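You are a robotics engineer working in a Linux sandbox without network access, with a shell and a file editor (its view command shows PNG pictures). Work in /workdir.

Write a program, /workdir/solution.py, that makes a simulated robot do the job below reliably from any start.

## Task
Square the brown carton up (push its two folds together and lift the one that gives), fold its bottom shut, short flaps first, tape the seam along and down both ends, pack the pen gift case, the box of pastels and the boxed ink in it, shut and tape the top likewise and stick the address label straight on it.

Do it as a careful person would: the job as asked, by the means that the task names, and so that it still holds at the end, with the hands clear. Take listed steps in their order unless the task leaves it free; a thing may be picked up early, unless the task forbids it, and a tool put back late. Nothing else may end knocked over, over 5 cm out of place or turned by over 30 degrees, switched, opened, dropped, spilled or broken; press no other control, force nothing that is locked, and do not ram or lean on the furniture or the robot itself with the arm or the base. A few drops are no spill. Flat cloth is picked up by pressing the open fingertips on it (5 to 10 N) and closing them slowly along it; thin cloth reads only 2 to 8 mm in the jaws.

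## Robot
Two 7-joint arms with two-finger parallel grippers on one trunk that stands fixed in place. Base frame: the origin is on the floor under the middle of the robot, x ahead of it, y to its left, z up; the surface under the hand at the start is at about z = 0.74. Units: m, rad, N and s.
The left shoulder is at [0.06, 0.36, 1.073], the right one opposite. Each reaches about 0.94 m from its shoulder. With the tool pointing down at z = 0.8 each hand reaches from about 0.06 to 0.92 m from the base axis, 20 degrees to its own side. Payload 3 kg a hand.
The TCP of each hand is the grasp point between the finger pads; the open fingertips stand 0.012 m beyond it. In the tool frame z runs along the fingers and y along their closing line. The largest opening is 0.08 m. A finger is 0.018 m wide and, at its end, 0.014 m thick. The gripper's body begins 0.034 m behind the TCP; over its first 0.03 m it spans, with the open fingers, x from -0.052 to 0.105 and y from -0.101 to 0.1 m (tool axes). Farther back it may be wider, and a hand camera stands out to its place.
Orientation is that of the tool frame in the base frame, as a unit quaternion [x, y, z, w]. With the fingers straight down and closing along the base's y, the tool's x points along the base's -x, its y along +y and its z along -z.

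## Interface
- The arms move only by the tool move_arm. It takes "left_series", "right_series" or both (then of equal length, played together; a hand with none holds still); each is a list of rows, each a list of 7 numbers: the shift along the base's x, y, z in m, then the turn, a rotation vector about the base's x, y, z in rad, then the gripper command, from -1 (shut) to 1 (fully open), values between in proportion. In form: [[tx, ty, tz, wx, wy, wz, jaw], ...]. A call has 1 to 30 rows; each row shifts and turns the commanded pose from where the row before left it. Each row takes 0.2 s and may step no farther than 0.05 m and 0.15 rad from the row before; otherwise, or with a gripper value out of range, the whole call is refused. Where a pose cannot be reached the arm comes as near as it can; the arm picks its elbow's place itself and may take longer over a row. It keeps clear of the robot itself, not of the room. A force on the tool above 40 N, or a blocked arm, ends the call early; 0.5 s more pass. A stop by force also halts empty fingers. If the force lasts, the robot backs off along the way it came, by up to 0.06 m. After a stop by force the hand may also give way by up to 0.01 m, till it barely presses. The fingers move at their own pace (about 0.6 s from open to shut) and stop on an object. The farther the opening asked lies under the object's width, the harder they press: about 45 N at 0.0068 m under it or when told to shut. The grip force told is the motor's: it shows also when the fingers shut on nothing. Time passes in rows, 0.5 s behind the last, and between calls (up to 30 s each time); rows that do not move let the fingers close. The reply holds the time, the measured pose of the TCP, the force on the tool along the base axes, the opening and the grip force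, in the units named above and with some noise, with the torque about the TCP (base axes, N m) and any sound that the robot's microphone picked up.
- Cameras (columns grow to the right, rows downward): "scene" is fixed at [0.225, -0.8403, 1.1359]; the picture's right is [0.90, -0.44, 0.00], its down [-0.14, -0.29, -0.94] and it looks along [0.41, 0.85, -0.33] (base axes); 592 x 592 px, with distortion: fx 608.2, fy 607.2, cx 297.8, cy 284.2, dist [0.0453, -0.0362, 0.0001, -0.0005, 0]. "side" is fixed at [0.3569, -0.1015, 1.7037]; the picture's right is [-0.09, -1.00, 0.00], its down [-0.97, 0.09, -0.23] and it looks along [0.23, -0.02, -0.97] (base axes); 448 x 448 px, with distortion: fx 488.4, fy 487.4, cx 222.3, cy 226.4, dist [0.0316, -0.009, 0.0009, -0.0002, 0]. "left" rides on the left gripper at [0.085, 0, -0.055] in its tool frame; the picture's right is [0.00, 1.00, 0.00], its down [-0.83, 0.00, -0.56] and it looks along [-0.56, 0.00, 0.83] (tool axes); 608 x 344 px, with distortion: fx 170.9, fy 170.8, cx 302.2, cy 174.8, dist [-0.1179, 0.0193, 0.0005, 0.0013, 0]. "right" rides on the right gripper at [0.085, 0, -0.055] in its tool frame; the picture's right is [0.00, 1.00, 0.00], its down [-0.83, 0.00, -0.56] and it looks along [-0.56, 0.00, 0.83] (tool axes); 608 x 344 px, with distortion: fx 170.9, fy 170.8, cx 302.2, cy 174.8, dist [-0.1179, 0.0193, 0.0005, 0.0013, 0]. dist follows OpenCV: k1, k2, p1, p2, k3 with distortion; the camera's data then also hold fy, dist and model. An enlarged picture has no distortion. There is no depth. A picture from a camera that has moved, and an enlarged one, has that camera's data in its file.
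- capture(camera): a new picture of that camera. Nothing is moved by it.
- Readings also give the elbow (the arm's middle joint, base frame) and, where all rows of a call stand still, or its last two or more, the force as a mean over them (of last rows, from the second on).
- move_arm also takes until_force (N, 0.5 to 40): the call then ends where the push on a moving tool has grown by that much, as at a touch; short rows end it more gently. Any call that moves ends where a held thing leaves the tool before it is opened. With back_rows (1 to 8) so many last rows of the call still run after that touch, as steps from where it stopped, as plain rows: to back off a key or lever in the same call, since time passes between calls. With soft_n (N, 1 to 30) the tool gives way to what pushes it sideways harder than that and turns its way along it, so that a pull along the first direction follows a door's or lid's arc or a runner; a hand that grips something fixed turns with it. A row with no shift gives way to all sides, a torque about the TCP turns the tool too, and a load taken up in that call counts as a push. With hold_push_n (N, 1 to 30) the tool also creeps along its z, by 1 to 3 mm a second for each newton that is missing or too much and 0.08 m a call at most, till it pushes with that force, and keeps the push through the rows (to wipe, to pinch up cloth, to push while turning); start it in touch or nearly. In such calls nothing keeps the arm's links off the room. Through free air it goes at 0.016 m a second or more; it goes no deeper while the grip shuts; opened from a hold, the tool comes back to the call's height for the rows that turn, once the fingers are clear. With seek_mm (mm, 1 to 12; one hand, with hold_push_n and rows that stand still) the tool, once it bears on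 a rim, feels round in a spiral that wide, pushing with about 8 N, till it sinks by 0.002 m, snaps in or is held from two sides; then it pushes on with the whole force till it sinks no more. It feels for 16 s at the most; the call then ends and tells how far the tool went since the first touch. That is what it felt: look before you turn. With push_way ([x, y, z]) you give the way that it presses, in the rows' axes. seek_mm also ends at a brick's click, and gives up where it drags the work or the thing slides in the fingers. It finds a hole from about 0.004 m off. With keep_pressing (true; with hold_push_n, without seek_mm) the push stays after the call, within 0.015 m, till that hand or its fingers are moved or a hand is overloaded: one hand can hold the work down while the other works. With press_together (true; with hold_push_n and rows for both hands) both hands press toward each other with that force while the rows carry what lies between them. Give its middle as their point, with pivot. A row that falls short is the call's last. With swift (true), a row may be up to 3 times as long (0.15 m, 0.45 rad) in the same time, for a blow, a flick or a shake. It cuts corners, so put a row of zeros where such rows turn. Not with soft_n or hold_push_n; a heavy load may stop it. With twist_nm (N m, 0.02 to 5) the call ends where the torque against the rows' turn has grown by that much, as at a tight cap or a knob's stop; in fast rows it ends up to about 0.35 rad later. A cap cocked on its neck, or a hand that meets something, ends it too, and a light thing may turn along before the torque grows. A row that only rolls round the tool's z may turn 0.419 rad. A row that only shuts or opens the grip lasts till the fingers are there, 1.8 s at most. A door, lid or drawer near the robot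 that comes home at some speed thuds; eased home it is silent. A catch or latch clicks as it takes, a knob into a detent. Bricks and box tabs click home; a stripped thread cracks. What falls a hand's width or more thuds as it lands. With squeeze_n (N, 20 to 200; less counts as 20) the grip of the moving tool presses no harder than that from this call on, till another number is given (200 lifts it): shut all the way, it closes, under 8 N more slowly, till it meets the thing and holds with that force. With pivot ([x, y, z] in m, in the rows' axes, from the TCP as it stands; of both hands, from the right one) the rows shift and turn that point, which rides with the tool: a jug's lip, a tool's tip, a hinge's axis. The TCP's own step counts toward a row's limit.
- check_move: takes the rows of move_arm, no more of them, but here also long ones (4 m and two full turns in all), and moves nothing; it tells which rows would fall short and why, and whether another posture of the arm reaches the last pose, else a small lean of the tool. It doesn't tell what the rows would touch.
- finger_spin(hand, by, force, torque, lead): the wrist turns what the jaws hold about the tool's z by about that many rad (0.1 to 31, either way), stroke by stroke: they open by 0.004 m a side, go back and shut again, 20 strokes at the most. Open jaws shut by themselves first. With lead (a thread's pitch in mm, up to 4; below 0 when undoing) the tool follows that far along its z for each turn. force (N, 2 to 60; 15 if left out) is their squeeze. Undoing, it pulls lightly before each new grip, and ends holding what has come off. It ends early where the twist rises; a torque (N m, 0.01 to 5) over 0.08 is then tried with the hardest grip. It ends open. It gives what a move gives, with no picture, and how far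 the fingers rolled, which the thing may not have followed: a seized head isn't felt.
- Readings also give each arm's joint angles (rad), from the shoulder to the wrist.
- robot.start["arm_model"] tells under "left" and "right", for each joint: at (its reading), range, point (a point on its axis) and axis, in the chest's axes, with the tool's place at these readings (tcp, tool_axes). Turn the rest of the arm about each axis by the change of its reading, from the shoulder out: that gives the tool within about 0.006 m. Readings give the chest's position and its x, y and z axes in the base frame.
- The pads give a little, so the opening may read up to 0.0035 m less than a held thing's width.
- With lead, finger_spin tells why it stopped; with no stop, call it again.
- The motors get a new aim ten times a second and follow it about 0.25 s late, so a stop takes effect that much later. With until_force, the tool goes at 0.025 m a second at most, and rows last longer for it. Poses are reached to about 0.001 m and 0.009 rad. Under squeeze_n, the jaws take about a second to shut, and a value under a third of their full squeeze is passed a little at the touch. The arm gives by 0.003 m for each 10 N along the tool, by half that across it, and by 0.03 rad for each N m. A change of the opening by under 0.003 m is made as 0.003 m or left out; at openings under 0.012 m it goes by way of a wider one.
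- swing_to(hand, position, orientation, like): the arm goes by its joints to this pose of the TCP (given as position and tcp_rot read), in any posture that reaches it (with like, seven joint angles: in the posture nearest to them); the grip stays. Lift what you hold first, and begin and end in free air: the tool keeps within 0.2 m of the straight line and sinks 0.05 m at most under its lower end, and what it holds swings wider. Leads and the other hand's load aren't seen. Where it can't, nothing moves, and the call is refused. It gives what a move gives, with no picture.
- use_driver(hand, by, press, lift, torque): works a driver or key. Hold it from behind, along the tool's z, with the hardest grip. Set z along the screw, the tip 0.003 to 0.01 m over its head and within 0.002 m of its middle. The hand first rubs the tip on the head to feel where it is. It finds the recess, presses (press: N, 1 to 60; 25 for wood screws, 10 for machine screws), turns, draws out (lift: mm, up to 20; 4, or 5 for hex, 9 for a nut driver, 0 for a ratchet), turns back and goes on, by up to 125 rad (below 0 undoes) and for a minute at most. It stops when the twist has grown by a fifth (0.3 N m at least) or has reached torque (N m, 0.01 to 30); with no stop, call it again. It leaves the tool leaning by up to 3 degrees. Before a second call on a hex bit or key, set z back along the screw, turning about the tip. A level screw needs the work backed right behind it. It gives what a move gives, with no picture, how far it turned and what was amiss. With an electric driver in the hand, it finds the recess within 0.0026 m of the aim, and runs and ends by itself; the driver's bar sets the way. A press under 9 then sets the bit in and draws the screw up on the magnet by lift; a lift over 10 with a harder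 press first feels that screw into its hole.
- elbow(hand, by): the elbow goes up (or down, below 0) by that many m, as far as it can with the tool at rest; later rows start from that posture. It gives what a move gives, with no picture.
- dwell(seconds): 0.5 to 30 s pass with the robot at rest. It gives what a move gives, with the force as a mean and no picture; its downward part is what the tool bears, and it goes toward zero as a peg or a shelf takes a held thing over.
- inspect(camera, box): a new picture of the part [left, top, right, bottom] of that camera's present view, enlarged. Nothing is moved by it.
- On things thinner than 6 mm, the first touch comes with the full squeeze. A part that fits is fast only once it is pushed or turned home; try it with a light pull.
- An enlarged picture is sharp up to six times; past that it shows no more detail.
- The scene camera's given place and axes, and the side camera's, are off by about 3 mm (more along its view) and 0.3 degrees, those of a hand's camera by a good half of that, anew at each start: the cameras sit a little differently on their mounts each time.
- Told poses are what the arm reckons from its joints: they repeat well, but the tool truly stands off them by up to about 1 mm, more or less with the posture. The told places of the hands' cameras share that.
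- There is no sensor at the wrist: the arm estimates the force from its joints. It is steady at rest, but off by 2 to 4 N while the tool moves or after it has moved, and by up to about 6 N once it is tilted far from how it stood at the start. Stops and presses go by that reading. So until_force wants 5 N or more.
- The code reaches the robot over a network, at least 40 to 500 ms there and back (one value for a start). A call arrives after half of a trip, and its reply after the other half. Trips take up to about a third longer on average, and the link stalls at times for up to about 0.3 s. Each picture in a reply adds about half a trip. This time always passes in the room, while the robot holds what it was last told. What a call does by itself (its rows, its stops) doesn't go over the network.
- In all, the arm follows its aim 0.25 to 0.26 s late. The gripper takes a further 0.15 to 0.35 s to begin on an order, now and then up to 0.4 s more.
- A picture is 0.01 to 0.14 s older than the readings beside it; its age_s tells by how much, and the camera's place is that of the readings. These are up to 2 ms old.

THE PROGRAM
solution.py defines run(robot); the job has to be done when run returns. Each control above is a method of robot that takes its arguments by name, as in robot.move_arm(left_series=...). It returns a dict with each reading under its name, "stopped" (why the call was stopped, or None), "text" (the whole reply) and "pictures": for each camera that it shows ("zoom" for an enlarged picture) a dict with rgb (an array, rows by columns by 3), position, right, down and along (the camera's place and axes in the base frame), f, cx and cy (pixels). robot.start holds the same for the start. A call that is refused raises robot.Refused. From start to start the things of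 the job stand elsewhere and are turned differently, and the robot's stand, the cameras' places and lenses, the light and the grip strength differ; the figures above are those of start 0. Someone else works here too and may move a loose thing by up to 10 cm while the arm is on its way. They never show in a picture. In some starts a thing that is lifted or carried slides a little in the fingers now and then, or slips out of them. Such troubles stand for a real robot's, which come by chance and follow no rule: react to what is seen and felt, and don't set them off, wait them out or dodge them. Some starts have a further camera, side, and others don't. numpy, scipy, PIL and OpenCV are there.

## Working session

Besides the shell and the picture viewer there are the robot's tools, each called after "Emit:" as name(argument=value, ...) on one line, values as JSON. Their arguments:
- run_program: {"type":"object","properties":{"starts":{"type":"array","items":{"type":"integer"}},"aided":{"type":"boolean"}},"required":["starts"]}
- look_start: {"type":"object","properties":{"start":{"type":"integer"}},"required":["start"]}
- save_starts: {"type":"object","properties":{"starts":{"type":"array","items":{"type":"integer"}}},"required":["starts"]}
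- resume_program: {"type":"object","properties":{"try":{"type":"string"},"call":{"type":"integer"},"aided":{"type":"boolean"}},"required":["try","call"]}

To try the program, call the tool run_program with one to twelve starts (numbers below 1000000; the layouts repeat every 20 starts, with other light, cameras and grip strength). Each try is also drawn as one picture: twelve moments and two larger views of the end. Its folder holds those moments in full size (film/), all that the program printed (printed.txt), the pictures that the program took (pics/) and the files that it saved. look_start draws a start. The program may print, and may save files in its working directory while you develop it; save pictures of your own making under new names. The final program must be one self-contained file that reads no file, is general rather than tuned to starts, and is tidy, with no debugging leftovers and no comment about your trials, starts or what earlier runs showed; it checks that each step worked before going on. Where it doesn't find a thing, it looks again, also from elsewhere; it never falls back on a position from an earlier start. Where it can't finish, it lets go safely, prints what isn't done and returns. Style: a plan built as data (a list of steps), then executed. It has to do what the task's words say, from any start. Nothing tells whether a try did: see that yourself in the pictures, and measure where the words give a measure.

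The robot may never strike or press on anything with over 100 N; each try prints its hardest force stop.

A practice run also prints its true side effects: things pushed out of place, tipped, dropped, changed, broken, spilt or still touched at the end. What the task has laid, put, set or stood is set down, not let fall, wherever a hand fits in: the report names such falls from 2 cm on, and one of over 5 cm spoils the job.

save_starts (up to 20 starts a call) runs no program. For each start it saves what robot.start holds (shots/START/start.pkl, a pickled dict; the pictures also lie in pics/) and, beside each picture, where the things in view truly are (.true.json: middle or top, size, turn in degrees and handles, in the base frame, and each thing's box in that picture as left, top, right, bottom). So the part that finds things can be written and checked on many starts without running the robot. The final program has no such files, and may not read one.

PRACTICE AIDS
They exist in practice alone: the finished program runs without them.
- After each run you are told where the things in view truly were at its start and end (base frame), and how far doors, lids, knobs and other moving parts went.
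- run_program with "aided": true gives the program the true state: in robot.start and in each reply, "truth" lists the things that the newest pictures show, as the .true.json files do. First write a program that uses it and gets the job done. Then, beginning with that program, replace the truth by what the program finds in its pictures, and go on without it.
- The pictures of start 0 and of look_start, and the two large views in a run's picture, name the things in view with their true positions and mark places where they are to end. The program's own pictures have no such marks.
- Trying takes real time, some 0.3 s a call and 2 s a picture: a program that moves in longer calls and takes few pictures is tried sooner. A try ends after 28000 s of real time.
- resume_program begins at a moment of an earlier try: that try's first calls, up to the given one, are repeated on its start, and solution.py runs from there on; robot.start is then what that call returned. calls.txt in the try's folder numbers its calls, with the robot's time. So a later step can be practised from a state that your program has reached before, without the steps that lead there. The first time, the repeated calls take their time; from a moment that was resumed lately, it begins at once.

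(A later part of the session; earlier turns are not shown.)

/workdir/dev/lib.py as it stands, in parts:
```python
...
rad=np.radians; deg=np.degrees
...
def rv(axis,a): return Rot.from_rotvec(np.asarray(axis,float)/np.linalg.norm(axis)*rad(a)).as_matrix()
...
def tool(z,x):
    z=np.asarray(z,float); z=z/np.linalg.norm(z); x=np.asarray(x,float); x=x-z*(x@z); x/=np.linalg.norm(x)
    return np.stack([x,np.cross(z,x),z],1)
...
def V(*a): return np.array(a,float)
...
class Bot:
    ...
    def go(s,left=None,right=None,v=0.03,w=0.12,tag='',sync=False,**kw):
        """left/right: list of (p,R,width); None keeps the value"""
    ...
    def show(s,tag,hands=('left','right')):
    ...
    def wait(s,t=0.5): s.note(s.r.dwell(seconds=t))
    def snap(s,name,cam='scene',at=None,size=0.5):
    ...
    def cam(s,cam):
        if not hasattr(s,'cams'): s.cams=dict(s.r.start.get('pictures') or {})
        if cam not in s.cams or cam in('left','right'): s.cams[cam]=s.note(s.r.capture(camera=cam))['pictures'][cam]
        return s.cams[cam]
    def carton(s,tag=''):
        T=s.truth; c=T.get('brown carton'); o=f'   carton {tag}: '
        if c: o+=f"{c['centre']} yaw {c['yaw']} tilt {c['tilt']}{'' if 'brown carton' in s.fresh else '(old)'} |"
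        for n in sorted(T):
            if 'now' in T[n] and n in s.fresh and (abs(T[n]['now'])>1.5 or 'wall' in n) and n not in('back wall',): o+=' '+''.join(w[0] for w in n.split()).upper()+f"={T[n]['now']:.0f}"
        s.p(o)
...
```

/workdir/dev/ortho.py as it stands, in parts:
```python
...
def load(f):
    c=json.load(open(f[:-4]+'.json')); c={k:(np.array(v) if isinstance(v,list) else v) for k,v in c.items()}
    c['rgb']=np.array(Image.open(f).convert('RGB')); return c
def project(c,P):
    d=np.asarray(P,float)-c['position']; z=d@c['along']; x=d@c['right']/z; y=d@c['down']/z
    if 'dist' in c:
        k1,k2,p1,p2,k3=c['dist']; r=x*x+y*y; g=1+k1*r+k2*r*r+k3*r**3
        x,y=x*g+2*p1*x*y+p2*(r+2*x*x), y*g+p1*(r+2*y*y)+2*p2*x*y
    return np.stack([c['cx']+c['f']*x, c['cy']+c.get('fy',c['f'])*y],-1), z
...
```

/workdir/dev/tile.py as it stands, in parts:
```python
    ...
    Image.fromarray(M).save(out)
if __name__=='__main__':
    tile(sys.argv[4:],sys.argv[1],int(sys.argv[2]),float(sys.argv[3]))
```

View /workdir/tmp/v.png

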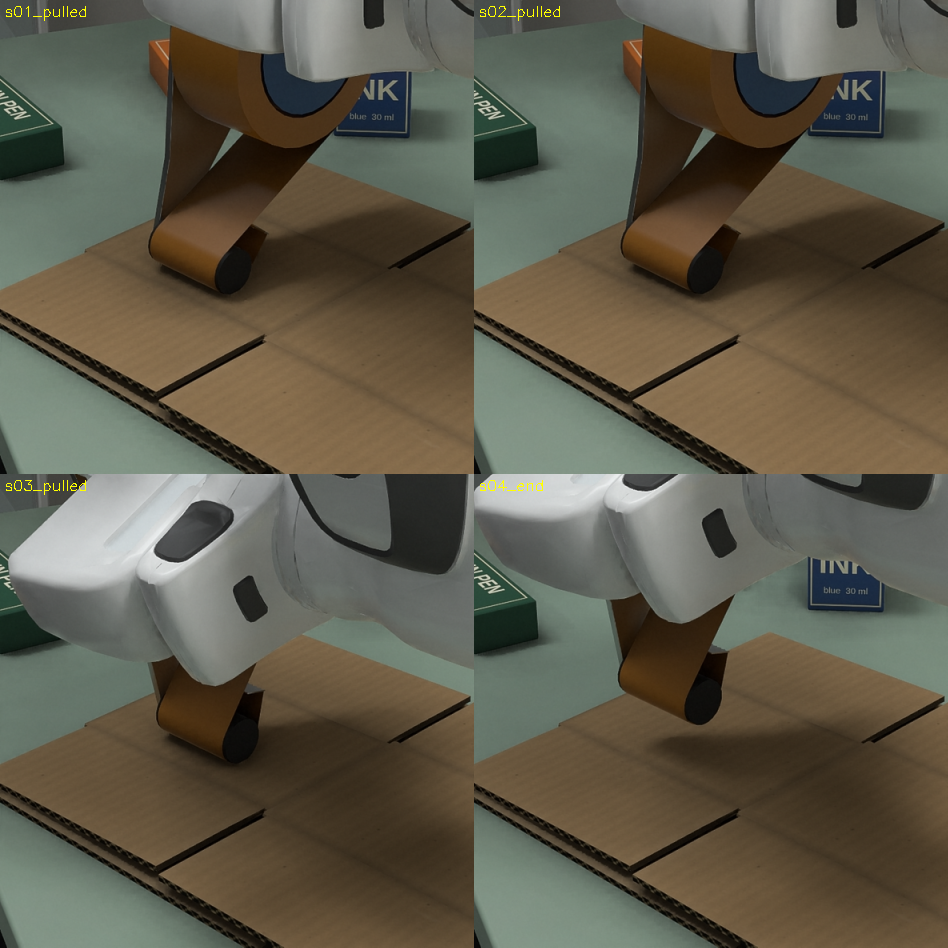

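```bash
cd /workdir; cat > solution.py <<'EOF'
import sys; sys.path.insert(0,'/workdir/dev')
from lib import *
def run(robot):
    b=Bot(robot); b.cam('scene')
    C=V(0.524,-0.315,0.742); a=rad(-65); u=V(np.cos(a),np.sin(a),0); v=np.cross(Z,u)
    b.carton()
    pL,RL=b.cmd['left']; tip=pL+0.012*RL[:,2]-0.009*RL[:,0]
    def L(lean,du=0,dz=0):
        R=rv(v,-lean)@tool(-Z,-u); return (tip+du*u+dz*Z-0.012*R[:,2]+0.009*R[:,0],R)
    b.go(left=[L(18,0.001,0.003),L(28,0.002,0.006)],w=0.05,tag='lean'); b.carton()
    th0=b.truth['left wall']['now']; p0=b.cmd['right'][0].copy()-0.002*u
    def arc(th): return p0+0.14*((np.cos(rad(th))-np.cos(rad(th0)))*u+(np.sin(rad(th))-np.sin(rad(th0)))*Z)
    b.snap('a',at=C+0.03*u+0.08*Z,size=0.5)
    RR=b.cmd['right'][1]
    for th in (60,70,78):
        b.go(right=[(arc(th-4),),(arc(th),rv(v,(th-52)*1.2)@RR)],v=0.008,tag=f'arc{th}'); b.show('',['left']); b.carton()
    b.snap('arc',at=C+0.03*u+0.08*Z,size=0.5)
    for th in (70,60,50,40,30):
        b.go(right=[(arc(th+4),),(arc(th),)],v=0.008,tag=f'back{th}'); b.show('',['left']); b.carton()
    b.go(right=(arc(40)+0.05*u,),v=0.005,tag='off'); b.carton()
    b.wait(3); b.carton()
    b.snap('rel',at=C+0.07*u+0.05*Z,size=0.5)
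EOF
```

```text
(no output)
```

Emit:
resume_program(try="012_start13", call=10, aided=true)

```text
start 13: the program ran to its end; ended at 37 s after 15 calls; force stops 0; side effects: parcel pen is still touched; picture: runs/016_start13/film.png
truly, at the start (base frame, m): brown carton middle [0.525, -0.314, 0.742], turned -65.0 degrees; pen gift case middle [0.425, -0.044, 0.753], turned -80.0 degrees; brown carton inside top [0.487, -0.331, 0.813], turned -65.0 degrees; box of pastels middle [0.574, -0.042, 0.752], turned 88.0 degrees; boxed ink middle [0.659, -0.128, 0.766], turned -26.0 degrees; address label middle [0.673, 0.021, 0.815], turned -101.0 degrees; label feeder middle [0.698, 0.016, 0.777], turned -101.0 degrees; brown carton left bottom flap middle [0.438, -0.315, 0.748], turned to 0.0 degrees (shut 90.0, open 0.0); brown carton front bottom flap middle [0.449, -0.349, 0.742], turned to 0.0 degrees (shut 90.0, open 0.0); brown carton left wall middle [0.511, -0.282, 0.748], turned to 2.0 degrees (shut 90.0, open 0.0); brown carton back bottom flap middle [0.507, -0.476, 0.751], turned to 0.0 degrees (shut 90.0, open 0.0); brown carton left top flap middle [0.583, -0.249, 0.748], turned to 0.0 degrees (shut 90.0, open 0.0); brown carton back wall middle [0.583, -0.441, 0.751], turned to 178.0 degrees (shut 90.0, open 0.0); brown carton front top flap middle [0.602, -0.279, 0.742], turned to 0.0 degrees (shut 90.0, open 0.0); brown carton right bottom flap middle [0.525, -0.506, 0.744], turned to -0.0 degrees (shut 90.0, open 0.0); brown carton right wall middle [0.598, -0.473, 0.744], turned to 2.0 degrees (shut 90.0, open 0.0)
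truly, at the end (base frame, m): brown carton middle [0.519, -0.307, 0.742], turned -65.0 degrees; pen gift case middle [0.425, -0.044, 0.753], turned -80.0 degrees; brown carton inside top [0.481, -0.325, 0.813], turned -65.0 degrees; box of pastels middle [0.574, -0.042, 0.752], turned 88.0 degrees; boxed ink middle [0.659, -0.128, 0.766], turned -26.0 degrees; address label middle [0.673, 0.021, 0.815], turned -101.0 degrees; brown carton left wall middle [0.501, -0.268, 0.776], turned to 26.2 degrees (shut 90.0, open 0.0); brown carton left top flap middle [0.574, -0.234, 0.776], turned to 0.0 degrees (shut 90.0, open 0.0); brown carton left bottom flap middle [0.429, -0.302, 0.776], turned to 0.0 degrees (shut 90.0, open 0.0); blue tape gun middle [0.554, -0.657, 0.769], turned 7.0 degrees; brown carton right wall middle [0.591, -0.46, 0.773], turned to 26.2 degrees (shut 90.0, open 0.0); brown carton front top flap middle [0.595, -0.271, 0.742], turned to 0.0 degrees (shut 90.0, open 0.0); brown carton front bottom flap middle [0.444, -0.342, 0.742], turned to 0.0 degrees (shut 90.0, open 0.0); brown carton right top flap middle [0.663, -0.425, 0.773], turned to 0.0 degrees (shut 90.0, open 0.0); brown carton right bottom flap middle [0.519, -0.493, 0.773], turned to -0.0 degrees (shut 90.0, open 0.0); brown carton back wall middle [0.573, -0.42, 0.807], turned to 153.8 degrees (shut 90.0, open 0.0)
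truly, parts that move: brown carton left bottom flap turns from 90 (shut) to 0 (open) degrees: 0 at the start, 0 to 0 on the way, 0 at the end; brown carton front bottom flap turns from 90 (shut) to 0 (open) degrees: 0 at the start, 0 to 0 on the way, 0 at the end; brown carton left wall turns from 90 (shut) to 0 (open) degrees: 2 at the start, 2 to 74 on the way, 26.2 at the end; brown carton back bottom flap turns from 90 (shut) to 0 (open) degrees: 0 at the start, 0 to 0 on the way, 0 at the end; brown carton left top flap turns from 90 (shut) to 0 (open) degrees: 0 at the start, 0 to 0 on the way, 0 at the end; brown carton back wall turns from 90 (shut) to 0 (open) degrees: 178 at the start, 106 to 178 on the way, 153.8 at the end; brown carton front top flap turns from 90 (shut) to 0 (open) degrees: 0 at the start, 0 to 0 on the way, 0 at the end; brown carton right bottom flap turns from 90 (shut) to 0 (open) degrees: -0 at the start, -0 to -0 on the way, -0 at the end
```

```bash
cd /workdir; dev/see 3 0.7
```

```text
/workdir/runs/016_start13
   carton : [0.524, -0.315, 0.742] yaw -65.0 tilt 0 | LW=52 RW=52
[20] lean | L [ 0.476 -0.208  0.763] e[-0.  -0.4  7.3] 2.3d F[-2.2  6.2 14.6] o50.2/0
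   carton : [0.524, -0.316, 0.749] yaw -65.0 tilt 4 | LW=55 RW=55
[21] arc60 | R [ 0.605 -0.487  0.866] e[-1.2  1.3 -1.8] 0.2d F[ 3.5 -3.7  3.2] o49.9/0
[21]  | L [ 0.476 -0.208  0.762] e[-0.1 -0.4  7. ] 2.4d F[-2.5  6.7 14.9] o49.9/0
   carton : [0.524, -0.316, 0.749] yaw -65.0 tilt 4 | LW=63 RW=63
[23] arc70 | R [ 0.596 -0.466  0.875] e[-0.9  2.6 -2.6] 0.2d F[ 1.6 -2.8  0.3] o49.9/1
[23]  | L [ 0.476 -0.208  0.762] e[-0.2 -0.5  6.8] 2.5d F[-5.1  6.4 15.7] o50.2/1
   carton : [0.524, -0.316, 0.749] yaw -65.0 tilt 4 | LW=74 RW=74
[24] arc78 | R [ 0.588 -0.449  0.881] e[-0.9  2.5 -1.8] 0.3d F[ 0.8 -2.5 -0.9] o49.9/0
[24]  | L [ 0.476 -0.208  0.762] e[-0.2 -0.5  6.9] 2.5d F[-4.8  6.2 15.9] o49.9/0
   carton : [0.524, -0.316, 0.769] yaw -65.0 tilt 7 | LW=67 RW=67
[26] back70 | R [ 0.595 -0.466  0.875] e[-1.4  2.3 -2.5] 0.4d F[-0.9 -1.2  0.1] o49.9/0
[26]  | L [ 0.476 -0.208  0.762] e[-0.2 -0.5  7. ] 2.4d F[-4.6  5.6 15.6] o49.9/0
   carton : [0.524, -0.316, 0.769] yaw -65.0 tilt 8 | LW=57 RW=57
[27] back60 | R [ 0.605 -0.486  0.865] e[-1.2  2.1 -2.6] 0.4d F[-0.9 -1.   0.7] o49.9/1
[27]  | L [ 0.476 -0.208  0.762] e[-0.2 -0.5  7. ] 2.4d F[-4.6  5.3 15.6] o49.9/1
   carton : [0.524, -0.317, 0.768] yaw -65.0 tilt 9 | LW=46 RW=46
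[28] back50 | R [ 0.613 -0.504  0.851] e[-1.2  2.  -2.4] 0.3d F[-0.4 -0.5  0.1] o49.9/0
[28]  | L [ 0.476 -0.208  0.763] e[-0.2 -0.5  7.3] 2.3d F[-4.7  6.  16.2] o49.9/0
   carton : [0.521, -0.31, 0.748] yaw -65.0 tilt 4 | LW=42 RW=42
[30] back40 | R [ 0.62  -0.519  0.834] e[-1.3  2.8 -2.1] 0.3d F[-0.9 -1.3  1.1] o49.9/0
[30]  | L [ 0.476 -0.208  0.763] e[-0.1 -0.5  7.3] 2.3d F[-5.1  7.3 16.8] o49.9/0
   carton : [0.519, -0.307, 0.742] yaw -65.0 tilt 0 | LW=26 RW=26
[31] back30 | R [ 0.627 -0.532  0.814] e[-1.   2.5 -2.3] 0.3d F[ 0.  -0.6  1.1] o49.9/0
[31]  | L [ 0.476 -0.208  0.763] e[-0.1 -0.5  7.3] 2.3d F[-4.8  5.9 16.3] o49.9/0
   carton : [0.519, -0.307, 0.742] yaw -65.0 tilt 0 | LW=26 RW=26
[33] off | R [ 0.642 -0.565  0.833] e[-1.2  2.1 -2.8] 0.3d F[ 0.3  1.2 -1.4] o49.9/0
   carton : [0.519, -0.307, 0.742] yaw -65.0 tilt 0 | LW=26 RW=26
   carton : [0.519, -0.307, 0.742] yaw -65.0 tilt 0 | LW=26 RW=26
```

View /workdir/tmp/v.png

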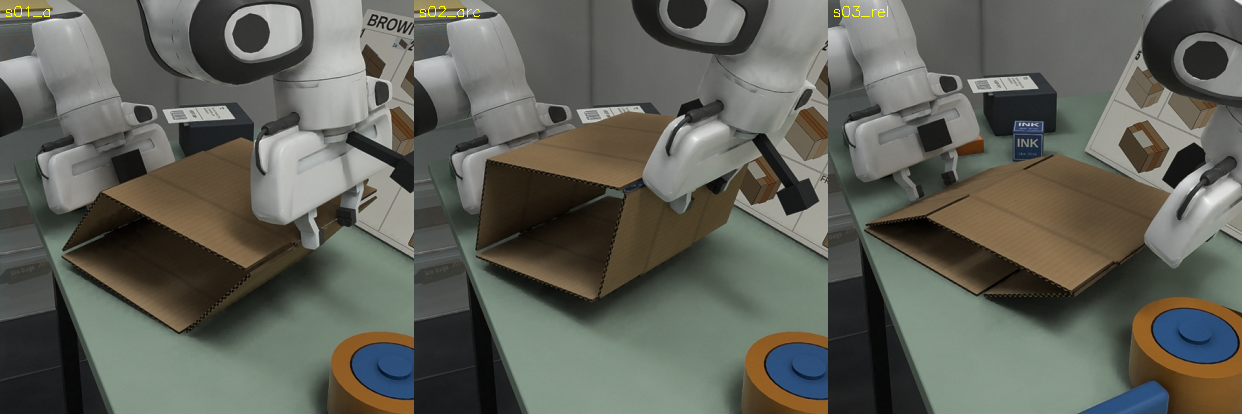

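```bash
cd /workdir; cat > solution.py <<'EOF'
import sys; sys.path.insert(0,'/workdir/dev')
from lib import *
def run(robot):
    b=Bot(robot); b.cam('scene')
    C=V(0.524,-0.315,0.742); a=rad(-65); u=V(np.cos(a),np.sin(a),0); v=np.cross(Z,u)
    b.carton()
    pL,RL=b.cmd['left']; tip=pL+0.012*RL[:,2]-0.009*RL[:,0]
    def L(lean,du=0,dz=0):
        R=rv(v,-lean)@tool(-Z,-u); return (tip+du*u+dz*Z-0.012*R[:,2]+0.009*R[:,0],R)
    b.go(left=[L(15,0.001,0.003),L(22,0.002,0.010)],w=0.05,tag='lean'); b.carton()
    th0=b.truth['left wall']['now']; p0=b.cmd['right'][0].copy()-0.002*u
    def arc(th): return p0+0.14*((np.cos(rad(th))-np.cos(rad(th0)))*u+(np.sin(rad(th))-np.sin(rad(th0)))*Z)
    RR=b.cmd['right'][1]
    for th in (60,70,80,88,96,104):
        b.go(right=[(arc(th-4),),(arc(th),rv(v,-min(18,(th-52)*1.0))@RR)],v=0.008,tag=f'arc{th}'); b.show('',['left']); b.carton()
        if th in(80,104): b.snap('arc',at=C+0.03*u+0.08*Z,size=0.5)
    for th in (96,88,80,70,60):
        b.go(right=[(arc(th+4),),(arc(th),)],v=0.008,tag=f'back{th}'); b.carton()
    b.go(right=(arc(60)+0.08*u+0.03*Z,),v=0.005,tag='off'); b.carton()
    b.wait(3); b.carton()
    b.snap('rel',at=C+0.07*u+0.05*Z,size=0.5)
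EOF
```

```text
(no output)
```

Emit:
resume_program(try="012_start13", call=10, aided=true)

```text
start 13: the program ran to its end; ended at 43 s after 18 calls; force stops 2, the hardest at 49 N; side effects: none; picture: runs/017_start13/film.png
truly, at the start (base frame, m): brown carton middle [0.525, -0.314, 0.742], turned -65.0 degrees; pen gift case middle [0.425, -0.044, 0.753], turned -80.0 degrees; brown carton inside top [0.487, -0.331, 0.813], turned -65.0 degrees; box of pastels middle [0.574, -0.042, 0.752], turned 88.0 degrees; boxed ink middle [0.659, -0.128, 0.766], turned -26.0 degrees; address label middle [0.673, 0.021, 0.815], turned -101.0 degrees; label feeder middle [0.698, 0.016, 0.777], turned -101.0 degrees; brown carton left bottom flap middle [0.438, -0.315, 0.748], turned to 0.0 degrees (shut 90.0, open 0.0); brown carton front bottom flap middle [0.449, -0.349, 0.742], turned to 0.0 degrees (shut 90.0, open 0.0); brown carton left wall middle [0.511, -0.282, 0.748], turned to 2.0 degrees (shut 90.0, open 0.0); brown carton back bottom flap middle [0.507, -0.476, 0.751], turned to 0.0 degrees (shut 90.0, open 0.0); brown carton left top flap middle [0.583, -0.249, 0.748], turned to 0.0 degrees (shut 90.0, open 0.0); brown carton back wall middle [0.583, -0.441, 0.751], turned to 178.0 degrees (shut 90.0, open 0.0); brown carton front top flap middle [0.602, -0.279, 0.742], turned to 0.0 degrees (shut 90.0, open 0.0); brown carton right bottom flap middle [0.525, -0.506, 0.744], turned to -0.0 degrees (shut 90.0, open 0.0); brown carton right wall middle [0.598, -0.473, 0.744], turned to 2.0 degrees (shut 90.0, open 0.0)
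truly, at the end (base frame, m): brown carton middle [0.549, -0.364, 0.742], turned -65.0 degrees; pen gift case middle [0.425, -0.043, 0.753], turned -80.0 degrees; brown carton inside top [0.511, -0.382, 0.813], turned -65.0 degrees; box of pastels middle [0.574, -0.042, 0.752], turned 88.0 degrees; boxed ink middle [0.659, -0.128, 0.766], turned -26.0 degrees; address label middle [0.673, 0.021, 0.815], turned -101.0 degrees; brown carton left wall middle [0.51, -0.282, 0.812], turned to 76.8 degrees (shut 90.0, open 0.0); brown carton left top flap middle [0.582, -0.248, 0.812], turned to -0.0 degrees (shut 90.0, open 0.0); brown carton left bottom flap middle [0.438, -0.316, 0.812], turned to -0.0 degrees (shut 90.0, open 0.0); brown carton right wall middle [0.601, -0.475, 0.811], turned to 76.8 degrees (shut 90.0, open 0.0); brown carton right bottom flap middle [0.529, -0.509, 0.811], turned to 0.0 degrees (shut 90.0, open 0.0); brown carton right top flap middle [0.673, -0.441, 0.811], turned to 0.0 degrees (shut 90.0, open 0.0); blue tape gun middle [0.554, -0.657, 0.769], turned 7.0 degrees; brown carton back wall middle [0.562, -0.393, 0.882], turned to 103.2 degrees (shut 90.0, open 0.0); brown carton front top flap middle [0.625, -0.328, 0.742], turned to 0.1 degrees (shut 90.0, open 0.0); brown carton front bottom flap middle [0.473, -0.4, 0.742], turned to 0.0 degrees (shut 90.0, open 0.0)
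truly, parts that move: brown carton left bottom flap turns from 90 (shut) to 0 (open) degrees: 0 at the start, 0 to 0 on the way, -0 at the end; brown carton front bottom flap turns from 90 (shut) to 0 (open) degrees: 0 at the start, 0 to 0.1 on the way, 0 at the end; brown carton left wall turns from 90 (shut) to 0 (open) degrees: 2 at the start, 2 to 133.8 on the way, 76.8 at the end; brown carton back bottom flap turns from 90 (shut) to 0 (open) degrees: 0 at the start, 0 to 0 on the way, 0 at the end; brown carton left top flap turns from 90 (shut) to 0 (open) degrees: 0 at the start, 0 to 0 on the way, -0 at the end; brown carton back wall turns from 90 (shut) to 0 (open) degrees: 178 at the start, 46.2 to 178 on the way, 103.2 at the end; brown carton front top flap turns from 90 (shut) to 0 (open) degrees: 0 at the start, 0 to 0.1 on the way, 0.1 at the end; brown carton right bottom flap turns from 90 (shut) to 0 (open) degrees: -0 at the start, -0 to -0 on the way, 0 at the end
```

```bash
cd /workdir; dev/see 3 0.7
```

```text
/workdir/runs/017_start13
   carton : [0.524, -0.315, 0.742] yaw -65.0 tilt 0 | LW=52 RW=52
[19] lean | L [ 0.476 -0.207  0.758] e[-0.7  0.4 -2.3] 0.2d F[-4.5  7.6 -1.6] o50.2/0
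   carton : [0.524, -0.315, 0.746] yaw -65.0 tilt 2 | LW=54 RW=54
[21] arc60 | R [ 0.605 -0.486  0.872] e[ 0.3 -0.3  2. ] 0.1d F[ 5.8 -8.2 10.1] o49.9/0
[21]  | L [ 0.476 -0.207  0.758] e[-0.5  0.5 -2.5] 0.1d F[-3.9  7.6 -1.6] o50.2/0
   carton : [0.524, -0.316, 0.746] yaw -65.0 tilt 2 | LW=60 RW=60
[22] arc70 | R [ 0.596 -0.465  0.883] e[0.1 0.1 3.4] 0.2d F[ 5.3 -7.4 14.6] o49.9/0
[22]  | L [ 0.476 -0.207  0.758] e[-0.5  0.7 -2.6] 0.3d F[-3.8  7.4 -1.1] o50.2/1
   carton : [0.524, -0.316, 0.746] yaw -65.0 tilt 2 | LW=70 RW=70
[23] arc80 | R [ 0.586 -0.446  0.89 ] e[ 1.1 -2.1  4.1] 0.2d F[  8.1 -13.6  15.4] o49.9/0
[23]  | L [ 0.476 -0.205  0.759] e[-0.9  3.  -1.9] 1.4d F[-7.9 16.5 -0.4] o49.9/0
   carton : [0.524, -0.316, 0.747] yaw -65.0 tilt 3 | LW=80 RW=80
[25] arc88 | R [ 0.576 -0.425  0.887] e[-0.9  1.3 -1.3] 0.3d F[ 2.3 -2.8  2.9] o49.9/0
[25]  | L [ 0.476 -0.209  0.759] e[-0.1 -0.8 -1.8] 0.9d F[-2.8  4.8 -0.6] o49.9/0
   carton : [0.539, -0.35, 0.747] yaw -65.0 tilt 3 | LW=106 RW=106
[26] arc96 | R [ 0.568 -0.409  0.884] e[-0.6 -0.3 -3. ] 0.4d F[ 3.5 -6.6  1.1] o49.9/0
[26]  | L [ 0.476 -0.208  0.759] e[-0.2 -0.3 -1.6] 1.2d F[-4.4  7.5  0.3] o49.9/0
   carton : [0.547, -0.365, 0.753] yaw -65.0 tilt 4 | LW=122 RW=122
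[28] arc104 | R [ 0.561 -0.396  0.881] e[ 0.3 -4.7 -3.5] 0.5d F[  7.7 -14.8  -0.3] o49.9/0
[28]  | L [ 0.476 -0.206  0.761] e[-0.7  1.3 -0. ] 2.6d F[-8.9 15.4  2.6] o49.9/0
   carton : [0.55, -0.376, 0.763] yaw -65.0 tilt 6 | LW=134 RW=134
[29] back96 | R [ 0.567 -0.407  0.884] e[-1.5  1.3 -3.1] 0.5d F[ 0.8 -1.9  1.5] o50.2/0
   carton : [0.547, -0.367, 0.751] yaw -65.0 tilt 5 | LW=123 RW=123
[31] back88 | R [ 0.576 -0.422  0.89 ] e[-1.6  4.6  2. ] 0.5d F[-2.9  3.1 12.5] o49.9/0
   carton : [0.548, -0.366, 0.742] yaw -65.0 tilt 0 | LW=110 RW=110
[32] back80 | R [ 0.584 -0.439  0.895] e[-1.5  5.2  9.2] 0.6d F[-6.5  3.8 25.4] o49.9/0
   carton : [0.549, -0.366, 0.742] yaw -65.0 tilt 0 | LW=102 RW=102
[33] back70 | R [ 0.591 -0.452  0.898] e[0. 0. 0.] 0.0d F[1.7 0.8 3.6] o49.9/0 STOP row 4 (right hand): F passed its limit at 45 N (
   carton : [0.549, -0.366, 0.742] yaw -65.0 tilt 0 | LW=96 RW=96
[35] back60 | R [ 0.6   -0.47   0.898] e[0. 0. 0.] 0.0d F[0.9 1.2 4.3] o49.9/0 STOP row 5 (right hand): F passed its limit at 49 N (
   carton : [0.549, -0.364, 0.742] yaw -65.0 tilt 0 | LW=87 RW=87
[39] off | R [ 0.638 -0.557  0.899] e[-0.7  0.8 -0.7] 0.2d F[0.4 0.5 0.1] o49.9/0
   carton : [0.549, -0.364, 0.742] yaw -65.0 tilt 0 | LW=77 RW=77
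   carton : [0.549, -0.364, 0.742] yaw -65.0 tilt 0 | LW=77 RW=77
```

View /workdir/tmp/v.png

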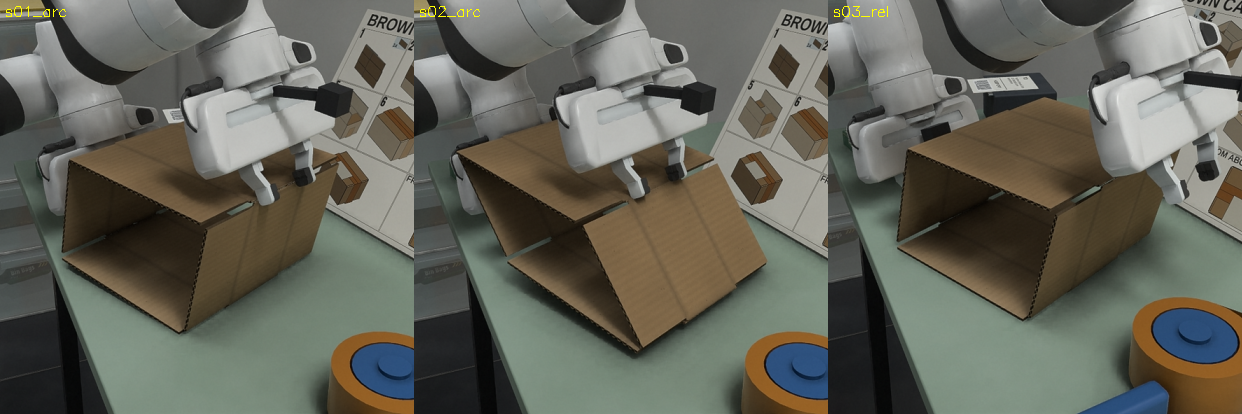

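```bash
cd /workdir; cat runs/017_start13/calls.txt | head -20; cat > solution.py <<'EOF'
import sys; sys.path.insert(0,'/workdir/dev')
from lib import *
def run(robot):
    b=Bot(robot); b.cam('scene')
    a=rad(-65); u=V(np.cos(a),np.sin(a),0); v=np.cross(Z,u)
    b.carton()
    for i in range(12):
        b.go(right=(b.cmd['right'][0]-0.003*u+(0.001*Z if i<3 else 0),),v=0.002,tag='in'); b.carton()
        if b.truth['left wall']['now']>92: break
    for i in range(4):
        b.go(right=(b.cmd['right'][0]+0.012*u+0.004*Z,),v=0.005,tag='off'); b.carton()
    b.go(right=(b.cmd['right'][0]+0.08*u+0.02*Z,),v=0.008,tag='off'); b.carton()
    b.wait(3); b.carton()
EOF
```

```text
1 4.0 s move_arm
2 5.7 s move_arm
3 7.2 s move_arm
4 8.5 s move_arm
5 11.1 s move_arm
6 12.0 s move_arm
7 13.4 s move_arm
8 14.7 s move_arm
9 16.1 s move_arm
10 17.5 s move_arm
11 17.5 s capture
12 19.3 s move_arm
13 20.6 s move_arm
14 21.9 s move_arm
15 23.3 s move_arm
16 23.4 s inspect
17 24.9 s move_arm
18 26.3 s move_arm
19 27.6 s move_arm
20 27.7 s inspect
```

Emit:
resume_program(try="017_start13", call=15, aided=true)

```text
start 13: the program ran to its end; ended at 39 s after 12 calls; force stops 0; side effects: none; picture: runs/018_start13/film.png
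truly, at the start (base frame, m): brown carton middle [0.525, -0.314, 0.742], turned -65.0 degrees; pen gift case middle [0.425, -0.044, 0.753], turned -80.0 degrees; brown carton inside top [0.487, -0.331, 0.813], turned -65.0 degrees; box of pastels middle [0.574, -0.042, 0.752], turned 88.0 degrees; boxed ink middle [0.659, -0.128, 0.766], turned -26.0 degrees; address label middle [0.673, 0.021, 0.815], turned -101.0 degrees; label feeder middle [0.698, 0.016, 0.777], turned -101.0 degrees; brown carton left bottom flap middle [0.438, -0.315, 0.748], turned to 0.0 degrees (shut 90.0, open 0.0); brown carton front bottom flap middle [0.449, -0.349, 0.742], turned to 0.0 degrees (shut 90.0, open 0.0); brown carton left wall middle [0.511, -0.282, 0.748], turned to 2.0 degrees (shut 90.0, open 0.0); brown carton back bottom flap middle [0.507, -0.476, 0.751], turned to 0.0 degrees (shut 90.0, open 0.0); brown carton left top flap middle [0.583, -0.249, 0.748], turned to 0.0 degrees (shut 90.0, open 0.0); brown carton back wall middle [0.583, -0.441, 0.751], turned to 178.0 degrees (shut 90.0, open 0.0); brown carton front top flap middle [0.602, -0.279, 0.742], turned to 0.0 degrees (shut 90.0, open 0.0); brown carton right bottom flap middle [0.525, -0.506, 0.744], turned to -0.0 degrees (shut 90.0, open 0.0); brown carton right wall middle [0.598, -0.473, 0.744], turned to 2.0 degrees (shut 90.0, open 0.0)
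truly, at the end (base frame, m): brown carton middle [0.525, -0.319, 0.742], turned -65.0 degrees; pen gift case middle [0.425, -0.044, 0.753], turned -80.0 degrees; box of pastels middle [0.574, -0.042, 0.752], turned 88.0 degrees; boxed ink middle [0.659, -0.128, 0.766], turned -26.0 degrees; address label middle [0.673, 0.021, 0.815], turned -101.0 degrees; brown carton left wall middle [0.501, -0.268, 0.794], turned to 44.0 degrees (shut 90.0, open 0.0); brown carton left top flap middle [0.574, -0.234, 0.794], turned to 0.0 degrees (shut 90.0, open 0.0); brown carton left bottom flap middle [0.429, -0.302, 0.794], turned to 0.0 degrees (shut 90.0, open 0.0); brown carton front top flap middle [0.601, -0.283, 0.742], turned to 0.2 degrees (shut 90.0, open 0.0); brown carton front bottom flap middle [0.449, -0.354, 0.742], turned to 0.1 degrees (shut 90.0, open 0.0); brown carton right wall middle [0.591, -0.461, 0.791], turned to 44.0 degrees (shut 90.0, open 0.0); brown carton back wall middle [0.568, -0.41, 0.843], turned to 136.0 degrees (shut 90.0, open 0.0); brown carton right top flap middle [0.664, -0.427, 0.791], turned to -0.0 degrees (shut 90.0, open 0.0); brown carton right bottom flap middle [0.519, -0.494, 0.791], turned to -0.0 degrees (shut 90.0, open 0.0); brown carton back top flap middle [0.644, -0.374, 0.843], turned to 0.0 degrees (shut 90.0, open 0.0); brown carton back bottom flap middle [0.492, -0.445, 0.843], turned to 0.0 degrees (shut 90.0, open 0.0)
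truly, parts that move: brown carton left bottom flap turns from 90 (shut) to 0 (open) degrees: 0 at the start, 0 to 0 on the way, 0 at the end; brown carton front bottom flap turns from 90 (shut) to 0 (open) degrees: 0 at the start, 0 to 0.1 on the way, 0.1 at the end; brown carton left wall turns from 90 (shut) to 0 (open) degrees: 2 at the start, 2 to 100.4 on the way, 44 at the end; brown carton back bottom flap turns from 90 (shut) to 0 (open) degrees: 0 at the start, 0 to 0 on the way, 0 at the end; brown carton left top flap turns from 90 (shut) to 0 (open) degrees: 0 at the start, 0 to 0 on the way, 0 at the end; brown carton back wall turns from 90 (shut) to 0 (open) degrees: 178 at the start, 79.6 to 178 on the way, 136 at the end; brown carton front top flap turns from 90 (shut) to 0 (open) degrees: 0 at the start, 0 to 0.2 on the way, 0.2 at the end; brown carton right bottom flap turns from 90 (shut) to 0 (open) degrees: -0 at the start, -0 to -0 on the way, -0 at the end
```

```bash
cd /workdir; dev/see 3 0.7
```

```text
/workdir/runs/018_start13
   carton : [0.524, -0.316, 0.747] yaw -65.0 tilt 3 | LW=80 RW=80
[24] in | R [ 0.586 -0.444  0.891] e[ 0.5 -1.  -0.6] 0.1d F[  8. -14.  14.] o49.9/0
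   carton : [0.524, -0.316, 0.747] yaw -65.0 tilt 3 | LW=81 RW=81
[25] in | R [ 0.584 -0.441  0.892] e[ 0.1 -0.4 -0.3] 0.1d F[  6.5 -13.9  15.3] o49.9/0
   carton : [0.525, -0.318, 0.747] yaw -65.0 tilt 3 | LW=83 RW=83
[26] in | R [ 0.583 -0.438  0.893] e[0.3 0.1 0.2] 0.0d F[  5.7 -12.7  17.2] o49.9/0
   carton : [0.528, -0.323, 0.746] yaw -65.0 tilt 2 | LW=87 RW=86
[27] in | R [ 0.581 -0.434  0.894] e[-0.2  1.4  0.7] 0.1d F[  2.9 -11.9  19.4] o49.9/0
   carton : [0.53, -0.327, 0.746] yaw -65.0 tilt 2 | LW=90 RW=90
[28] in | R [ 0.579 -0.429  0.89 ] e[-0.9  4.  -2.7] 0.5d F[ 2.1 -3.2  7.7] o50.2/0
   carton : [0.536, -0.342, 0.747] yaw -65.0 tilt 3 | LW=100 RW=100
[29] off | R [ 0.584 -0.438  0.89 ] e[-1.5  5.  -7.5] 0.4d F[ 1.1 -1.4  0.9] o49.9/0
   carton : [0.535, -0.34, 0.745] yaw -65.0 tilt 2 | LW=95 RW=95
[30] off | R [ 0.588 -0.45   0.894] e[-1.8  4.8 -7.5] 0.4d F[ 1.9 -0.2  0.3] o49.9/0
   carton : [0.529, -0.327, 0.744] yaw -65.0 tilt 1 | LW=80 RW=80
[32] off | R [ 0.594 -0.46   0.898] e[-1.7  5.1 -7.6] 0.4d F[ 0.7  1.6 -0.5] o49.9/0
   carton : [0.525, -0.319, 0.742] yaw -65.0 tilt 0 | LW=44 RW=44
[33] off | R [ 0.599 -0.471  0.902] e[-1.2  5.3 -7.6] 0.4d F[ 1.7  1.6 -1.7] o49.9/0
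   carton : [0.525, -0.319, 0.742] yaw -65.0 tilt 0 | LW=44 RW=44
[36] off | R [ 0.632 -0.543  0.922] e[-1.6  5.2 -7.7] 0.4d F[ 1.   1.1 -1.1] o49.9/0
   carton : [0.525, -0.319, 0.742] yaw -65.0 tilt 0 | LW=44 RW=44
   carton : [0.525, -0.319, 0.742] yaw -65.0 tilt 0 | LW=44 RW=44
```

```bash
cd /workdir; tail -14 runs/018_start13/calls.txt; cat > solution.py <<'EOF'
import sys; sys.path.insert(0,'/workdir/dev')
from lib import *
def run(robot):
    b=Bot(robot); b.cam('scene')
    a=rad(-65); u=V(np.cos(a),np.sin(a),0); v=np.cross(Z,u)
    b.carton()
    for i in range(3):
        b.wait(10); b.show('hold'); b.carton()
    for i in range(6):
        b.go(right=(b.cmd['right'][0]+0.008*u+0.002*Z,),v=0.005,tag='off'); b.carton()
    b.go(right=(b.cmd['right'][0]+0.08*u+0.02*Z,),v=0.008,tag='off'); b.carton()
    b.wait(10); b.carton()
EOF
```

```text
14 21.9 s move_arm
15 23.3 s move_arm
16 23.4 s capture
17 24.4 s move_arm
18 25.3 s move_arm
19 26.3 s move_arm
20 27.2 s move_arm
21 28.2 s move_arm
22 29.3 s move_arm
23 30.5 s move_arm
24 31.7 s move_arm
25 32.8 s move_arm
26 35.7 s move_arm
27 39.2 s dwell
```

Emit:
resume_program(try="018_start13", call=21, aided=true)

```text
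start 13: the program ran to its end; ended at 79 s after 12 calls; force stops 0; side effects: none; picture: runs/019_start13/film.png
truly, at the start (base frame, m): brown carton middle [0.525, -0.314, 0.742], turned -65.0 degrees; pen gift case middle [0.425, -0.044, 0.753], turned -80.0 degrees; brown carton inside top [0.487, -0.331, 0.813], turned -65.0 degrees; box of pastels middle [0.574, -0.042, 0.752], turned 88.0 degrees; boxed ink middle [0.659, -0.128, 0.766], turned -26.0 degrees; address label middle [0.673, 0.021, 0.815], turned -101.0 degrees; label feeder middle [0.698, 0.016, 0.777], turned -101.0 degrees; brown carton left bottom flap middle [0.438, -0.315, 0.748], turned to 0.0 degrees (shut 90.0, open 0.0); brown carton front bottom flap middle [0.449, -0.349, 0.742], turned to 0.0 degrees (shut 90.0, open 0.0); brown carton left wall middle [0.511, -0.282, 0.748], turned to 2.0 degrees (shut 90.0, open 0.0); brown carton back bottom flap middle [0.507, -0.476, 0.751], turned to 0.0 degrees (shut 90.0, open 0.0); brown carton left top flap middle [0.583, -0.249, 0.748], turned to 0.0 degrees (shut 90.0, open 0.0); brown carton back wall middle [0.583, -0.441, 0.751], turned to 178.0 degrees (shut 90.0, open 0.0); brown carton front top flap middle [0.602, -0.279, 0.742], turned to 0.0 degrees (shut 90.0, open 0.0); brown carton right bottom flap middle [0.525, -0.506, 0.744], turned to -0.0 degrees (shut 90.0, open 0.0); brown carton right wall middle [0.598, -0.473, 0.744], turned to 2.0 degrees (shut 90.0, open 0.0)
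truly, at the end (base frame, m): brown carton middle [0.527, -0.321, 0.742], turned -65.0 degrees; pen gift case middle [0.425, -0.044, 0.753], turned -80.0 degrees; box of pastels middle [0.574, -0.042, 0.752], turned 88.0 degrees; boxed ink middle [0.659, -0.128, 0.766], turned -26.0 degrees; address label middle [0.673, 0.021, 0.815], turned -101.0 degrees; brown carton left wall middle [0.498, -0.26, 0.803], turned to 56.2 degrees (shut 90.0, open 0.0); brown carton left top flap middle [0.571, -0.226, 0.803], turned to 0.0 degrees (shut 90.0, open 0.0); brown carton left bottom flap middle [0.426, -0.294, 0.803], turned to 0.0 degrees (shut 90.0, open 0.0); brown carton front top flap middle [0.603, -0.286, 0.742], turned to 0.0 degrees (shut 90.0, open 0.0); brown carton front bottom flap middle [0.451, -0.357, 0.742], turned to 0.1 degrees (shut 90.0, open 0.0); brown carton right wall middle [0.588, -0.453, 0.801], turned to 56.2 degrees (shut 90.0, open 0.0); brown carton right top flap middle [0.661, -0.419, 0.801], turned to -0.0 degrees (shut 90.0, open 0.0); brown carton right bottom flap middle [0.516, -0.487, 0.801], turned to -0.0 degrees (shut 90.0, open 0.0); brown carton back wall middle [0.56, -0.392, 0.862], turned to 123.8 degrees (shut 90.0, open 0.0); blue tape gun middle [0.554, -0.657, 0.769], turned 7.0 degrees; brown carton back top flap middle [0.636, -0.356, 0.862], turned to 0.0 degrees (shut 90.0, open 0.0)
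truly, parts that move: brown carton left bottom flap turns from 90 (shut) to 0 (open) degrees: 0 at the start, 0 to 0 on the way, 0 at the end; brown carton front bottom flap turns from 90 (shut) to 0 (open) degrees: 0 at the start, 0 to 0.1 on the way, 0.1 at the end; brown carton left wall turns from 90 (shut) to 0 (open) degrees: 2 at the start, 2 to 103.9 on the way, 56.2 at the end; brown carton back bottom flap turns from 90 (shut) to 0 (open) degrees: 0 at the start, 0 to 0 on the way, 0 at the end; brown carton left top flap turns from 90 (shut) to 0 (open) degrees: 0 at the start, 0 to 0 on the way, 0 at the end; brown carton back wall turns from 90 (shut) to 0 (open) degrees: 178 at the start, 76.1 to 178 on the way, 123.8 at the end; brown carton front top flap turns from 90 (shut) to 0 (open) degrees: 0 at the start, 0 to 0 on the way, 0 at the end; brown carton right bottom flap turns from 90 (shut) to 0 (open) degrees: -0 at the start, -0 to -0 on the way, -0 at the end
```

```bash
cd /workdir; dev/see 3 0.7
```

```text
/workdir/runs/019_start13
   carton : [0.537, -0.343, 0.747] yaw -65.0 tilt 3 | LW=102 RW=102
[39] hold | L [ 0.476 -0.209  0.759] e[ 0.1 -1.2 -0.3] 0.8d F[-3.5  5.1 -0.8] o49.9/0 | R [ 0.578 -0.428  0.888] e[-0.7  0.  -2.9] 0.3d F[ 2.2 -2.4  5.7] o49.9/0
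   carton : [0.538, -0.347, 0.747] yaw -65.0 tilt 3 | LW=103 RW=103
[49] hold | L [ 0.476 -0.209  0.759] e[ 0.2 -1.3 -0.2] 0.9d F[-3.2  4.9 -0.7] o49.9/0 | R [ 0.578 -0.428  0.888] e[-0.8  0.1 -3.1] 0.3d F[ 2.  -2.2  5.5] o49.9/0
   carton : [0.539, -0.348, 0.747] yaw -65.0 tilt 3 | LW=104 RW=104
[60] hold | L [ 0.476 -0.209  0.759] e[ 0.2 -1.4 -0.2] 0.9d F[-3.3  4.3 -0.8] o49.9/0 | R [ 0.578 -0.428  0.887] e[-0.8  0.2 -3.2] 0.3d F[ 2.1 -2.   5.1] o49.9/0
   carton : [0.539, -0.348, 0.747] yaw -65.0 tilt 3 | LW=104 RW=104
[61] off | R [ 0.581 -0.435  0.888] e[-1.3  0.8 -4.4] 0.3d F[ 2.1 -0.8  2.2] o49.9/0
   carton : [0.538, -0.347, 0.743] yaw -65.0 tilt 1 | LW=98 RW=98
[62] off | R [ 0.585 -0.443  0.89 ] e[-0.8  0.1 -4.7] 0.3d F[ 1.4 -0.1  0.2] o49.9/0
   carton : [0.534, -0.337, 0.742] yaw -65.0 tilt 0 | LW=89 RW=89
[63] off | R [ 0.588 -0.449  0.893] e[-0.9  1.2 -4. ] 0.3d F[2.2 0.5 0.2] o49.9/0
   carton : [0.528, -0.326, 0.742] yaw -65.0 tilt 0 | LW=80 RW=80
[64] off | R [ 0.592 -0.457  0.894] e[-0.6  0.6 -4.2] 0.3d F[ 1.3 -0.2  0.5] o49.9/0
   carton : [0.527, -0.321, 0.742] yaw -65.0 tilt 0 | LW=73 RW=73
[65] off | R [ 0.595 -0.463  0.896] e[-0.9  1.4 -4.8] 0.3d F[ 2.   1.3 -0.7] o49.9/0
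   carton : [0.527, -0.321, 0.742] yaw -65.0 tilt 0 | LW=56 RW=56
[66] off | R [ 0.598 -0.471  0.898] e[-1.2  1.1 -4.7] 0.3d F[ 1.7  2.4 -1.9] o49.9/0
   carton : [0.527, -0.321, 0.742] yaw -65.0 tilt 0 | LW=56 RW=56
[68] off | R [ 0.633 -0.543  0.918] e[-0.3  1.1 -4.9] 0.3d F[ 0.5  1.8 -0.7] o49.9/0
   carton : [0.527, -0.321, 0.742] yaw -65.0 tilt 0 | LW=56 RW=56
   carton : [0.527, -0.321, 0.742] yaw -65.0 tilt 0 | LW=56 RW=56
```

```bash
cd /workdir; python3 - <<'EOF'
import json,glob
d=json.load(open('shots/13/pics/000_right.true.json'))
print(type(d)); 
for t in (d if isinstance(d,list) else d['things']): print({k:v for k,v in t.items() if k!='box'})
EOF
```

```text
<class 'dict'>
{'name': 'brown carton', 'centre': [0.525, -0.314, 0.742], 'size': [0.21, 0.096, 0.004], 'yaw': -65.0, 'tilt': 0, 'foot_top_z': [0.74, 0.743]}
{'name': 'pen gift case', 'centre': [0.425, -0.044, 0.753], 'size': [0.155, 0.042, 0.026], 'yaw': -80.0, 'tilt': 0, 'foot_top_z': [0.74, 0.766]}
{'name': 'brown carton inside', 'top': [0.487, -0.331, 0.813], 'size': [0.198, 0.128], 'yaw': -65.0}
{'name': 'box of pastels', 'centre': [0.574, -0.042, 0.752], 'size': [0.092, 0.052, 0.024], 'yaw': 88.0, 'tilt': 0, 'foot_top_z': [0.74, 0.764]}
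{'name': 'boxed ink', 'centre': [0.659, -0.128, 0.766], 'size': [0.048, 0.048, 0.052], 'yaw': -26.0, 'tilt': 0, 'foot_top_z': [0.74, 0.792]}
{'name': 'address label', 'centre': [0.673, 0.021, 0.815], 'size': [0.076, 0.114, 0.0], 'yaw': -101.0, 'tilt': 0, 'foot_top_z': [0.814, 0.816]}
{'name': 'label feeder', 'centre': [0.698, 0.016, 0.777], 'size': [0.12, 0.118, 0.075], 'yaw': -101.0, 'tilt': 0, 'foot_top_z': [0.74, 0.815]}
{'name': 'brown carton left bottom flap', 'centre': [0.438, -0.315, 0.748], 'handles': [[0.422, -0.347, 0.749]], 'moves': 'turns', 'axis': [0.42, -0.91, 0.03], 'pivot': [0.47, -0.3, 0.748], 'now': 0.0, 'shut_open': [90.0, 0.0]}
{'name': 'brown carton front bottom flap', 'centre': [0.449, -0.349, 0.742], 'handles': [[0.41, -0.329, 0.742]], 'moves': 'turns', 'axis': [-0.42, 0.91, 0.0], 'pivot': [0.481, -0.334, 0.742], 'now': 0.0, 'shut_open': [90.0, 0.0]}
{'name': 'brown carton left wall', 'centre': [0.511, -0.282, 0.748], 'moves': 'turns', 'axis': [-0.91, -0.42, 0.0], 'pivot': [0.54, -0.346, 0.749], 'now': 2.0, 'shut_open': [90.0, 0.0]}
{'name': 'brown carton back bottom flap', 'centre': [0.507, -0.476, 0.751], 'handles': [[0.496, -0.518, 0.751]], 'moves': 'turns', 'axis': [0.42, -0.91, 0.0], 'pivot': [0.54, -0.461, 0.751], 'now': 0.0, 'shut_open': [90.0, 0.0]}
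{'name': 'brown carton left top flap', 'centre': [0.583, -0.249, 0.748], 'handles': [[0.608, -0.238, 0.748]], 'moves': 'turns', 'axis': [-0.42, 0.91, -0.03], 'pivot': [0.551, -0.264, 0.748], 'now': 0.0, 'shut_open': [90.0, 0.0]}
{'name': 'brown carton back wall', 'centre': [0.583, -0.441, 0.751], 'moves': 'turns', 'axis': [-0.91, -0.42, 0.0], 'pivot': [0.627, -0.537, 0.749], 'now': 178.0, 'shut_open': [90.0, 0.0]}
{'name': 'brown carton front top flap', 'centre': [0.602, -0.279, 0.742], 'handles': [[0.626, -0.268, 0.742]], 'moves': 'turns', 'axis': [0.42, -0.91, 0.0], 'pivot': [0.569, -0.294, 0.742], 'now': 0.0, 'shut_open': [90.0, 0.0]}
{'name': 'brown carton right bottom flap', 'centre': [0.525, -0.506, 0.744], 'handles': [[0.491, -0.497, 0.743]], 'moves': 'turns', 'axis': [-0.42, 0.91, -0.03], 'pivot': [0.558, -0.492, 0.744], 'now': -0.0, 'shut_open': [90.0, 0.0]}
{'name': 'brown carton right wall', 'centre': [0.598, -0.473, 0.744], 'moves': 'turns', 'axis': [-0.91, -0.42, 0.0], 'pivot': [0.569, -0.41, 0.743], 'now': 2.0, 'shut_open': [90.0, 0.0]}
```

```bash
cd /workdir; cat > dev/lay.py <<'EOF'
import json,glob,numpy as np,cv2,sys
sys.path.insert(0,'/workdir/dev')
from ortho import load,project
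def things(s):
    T={}
    for f in glob.glob(f'/workdir/shots/{s}/pics/*.true.json'):
        for t in json.load(open(f))['things']: T[t['name']]=t
    return T
if __name__=='__main__':
    tiles=[]
    res=0.004
    xs=np.arange(1.1,0.15,-res); ys=np.arange(0.55,-0.95,-res)
    Xg,Yg=np.meshgrid(xs,ys,indexing='ij'); P=np.stack([Xg,Yg,0*Xg+0.74],-1)
    for s in range(20):
        im=np.zeros(P.shape,'u1'); best=np.zeros(P.shape[:2])-9
        for n in('left','right'):
            c=load(f'/workdir/shots/{s}/pics/000_{n}.png'); uv,z=project(c,P); d=P-c['position']; r=np.hypot(d@c['right'],d@c['down'])/z
            ok=(z>0)&(r<2.3)&(uv[...,0]>0)&(uv[...,0]<607)&(uv[...,1]>0)&(uv[...,1]<343); sc=np.where(ok,-np.linalg.norm(d,axis=-1),-9)
            w=cv2.remap(c['rgb'],uv[...,0].astype('f4'),uv[...,1].astype('f4'),cv2.INTER_LINEAR); m=sc>best; im[m]=w[m]; best[m]=sc[m]
        im=np.ascontiguousarray(im)
        px=lambda p:(int((0.55-p[1])/res),int((1.1-p[0])/res))
        for x in(0.3,0.5,0.7,0.9):
            for y in(-0.8,-0.6,-0.4,-0.2,0,0.2,0.4): cv2.circle(im,px((x,y)),2 if (x,y)!=(0.5,0) else 4,(255,255,0),-1)
        cv2.putText(im,str(s),(3,15),0,0.6,(255,255,255),2)
        tiles.append(im)
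    out=np.vstack([np.hstack(tiles[i:i+4]) for i in range(0,20,4)]); cv2.imwrite('/workdir/tmp/v.png',out[...,::-1]); print(out.shape)
EOF
python3 dev/lay.py
```

```text
(1190, 1500, 3)
```

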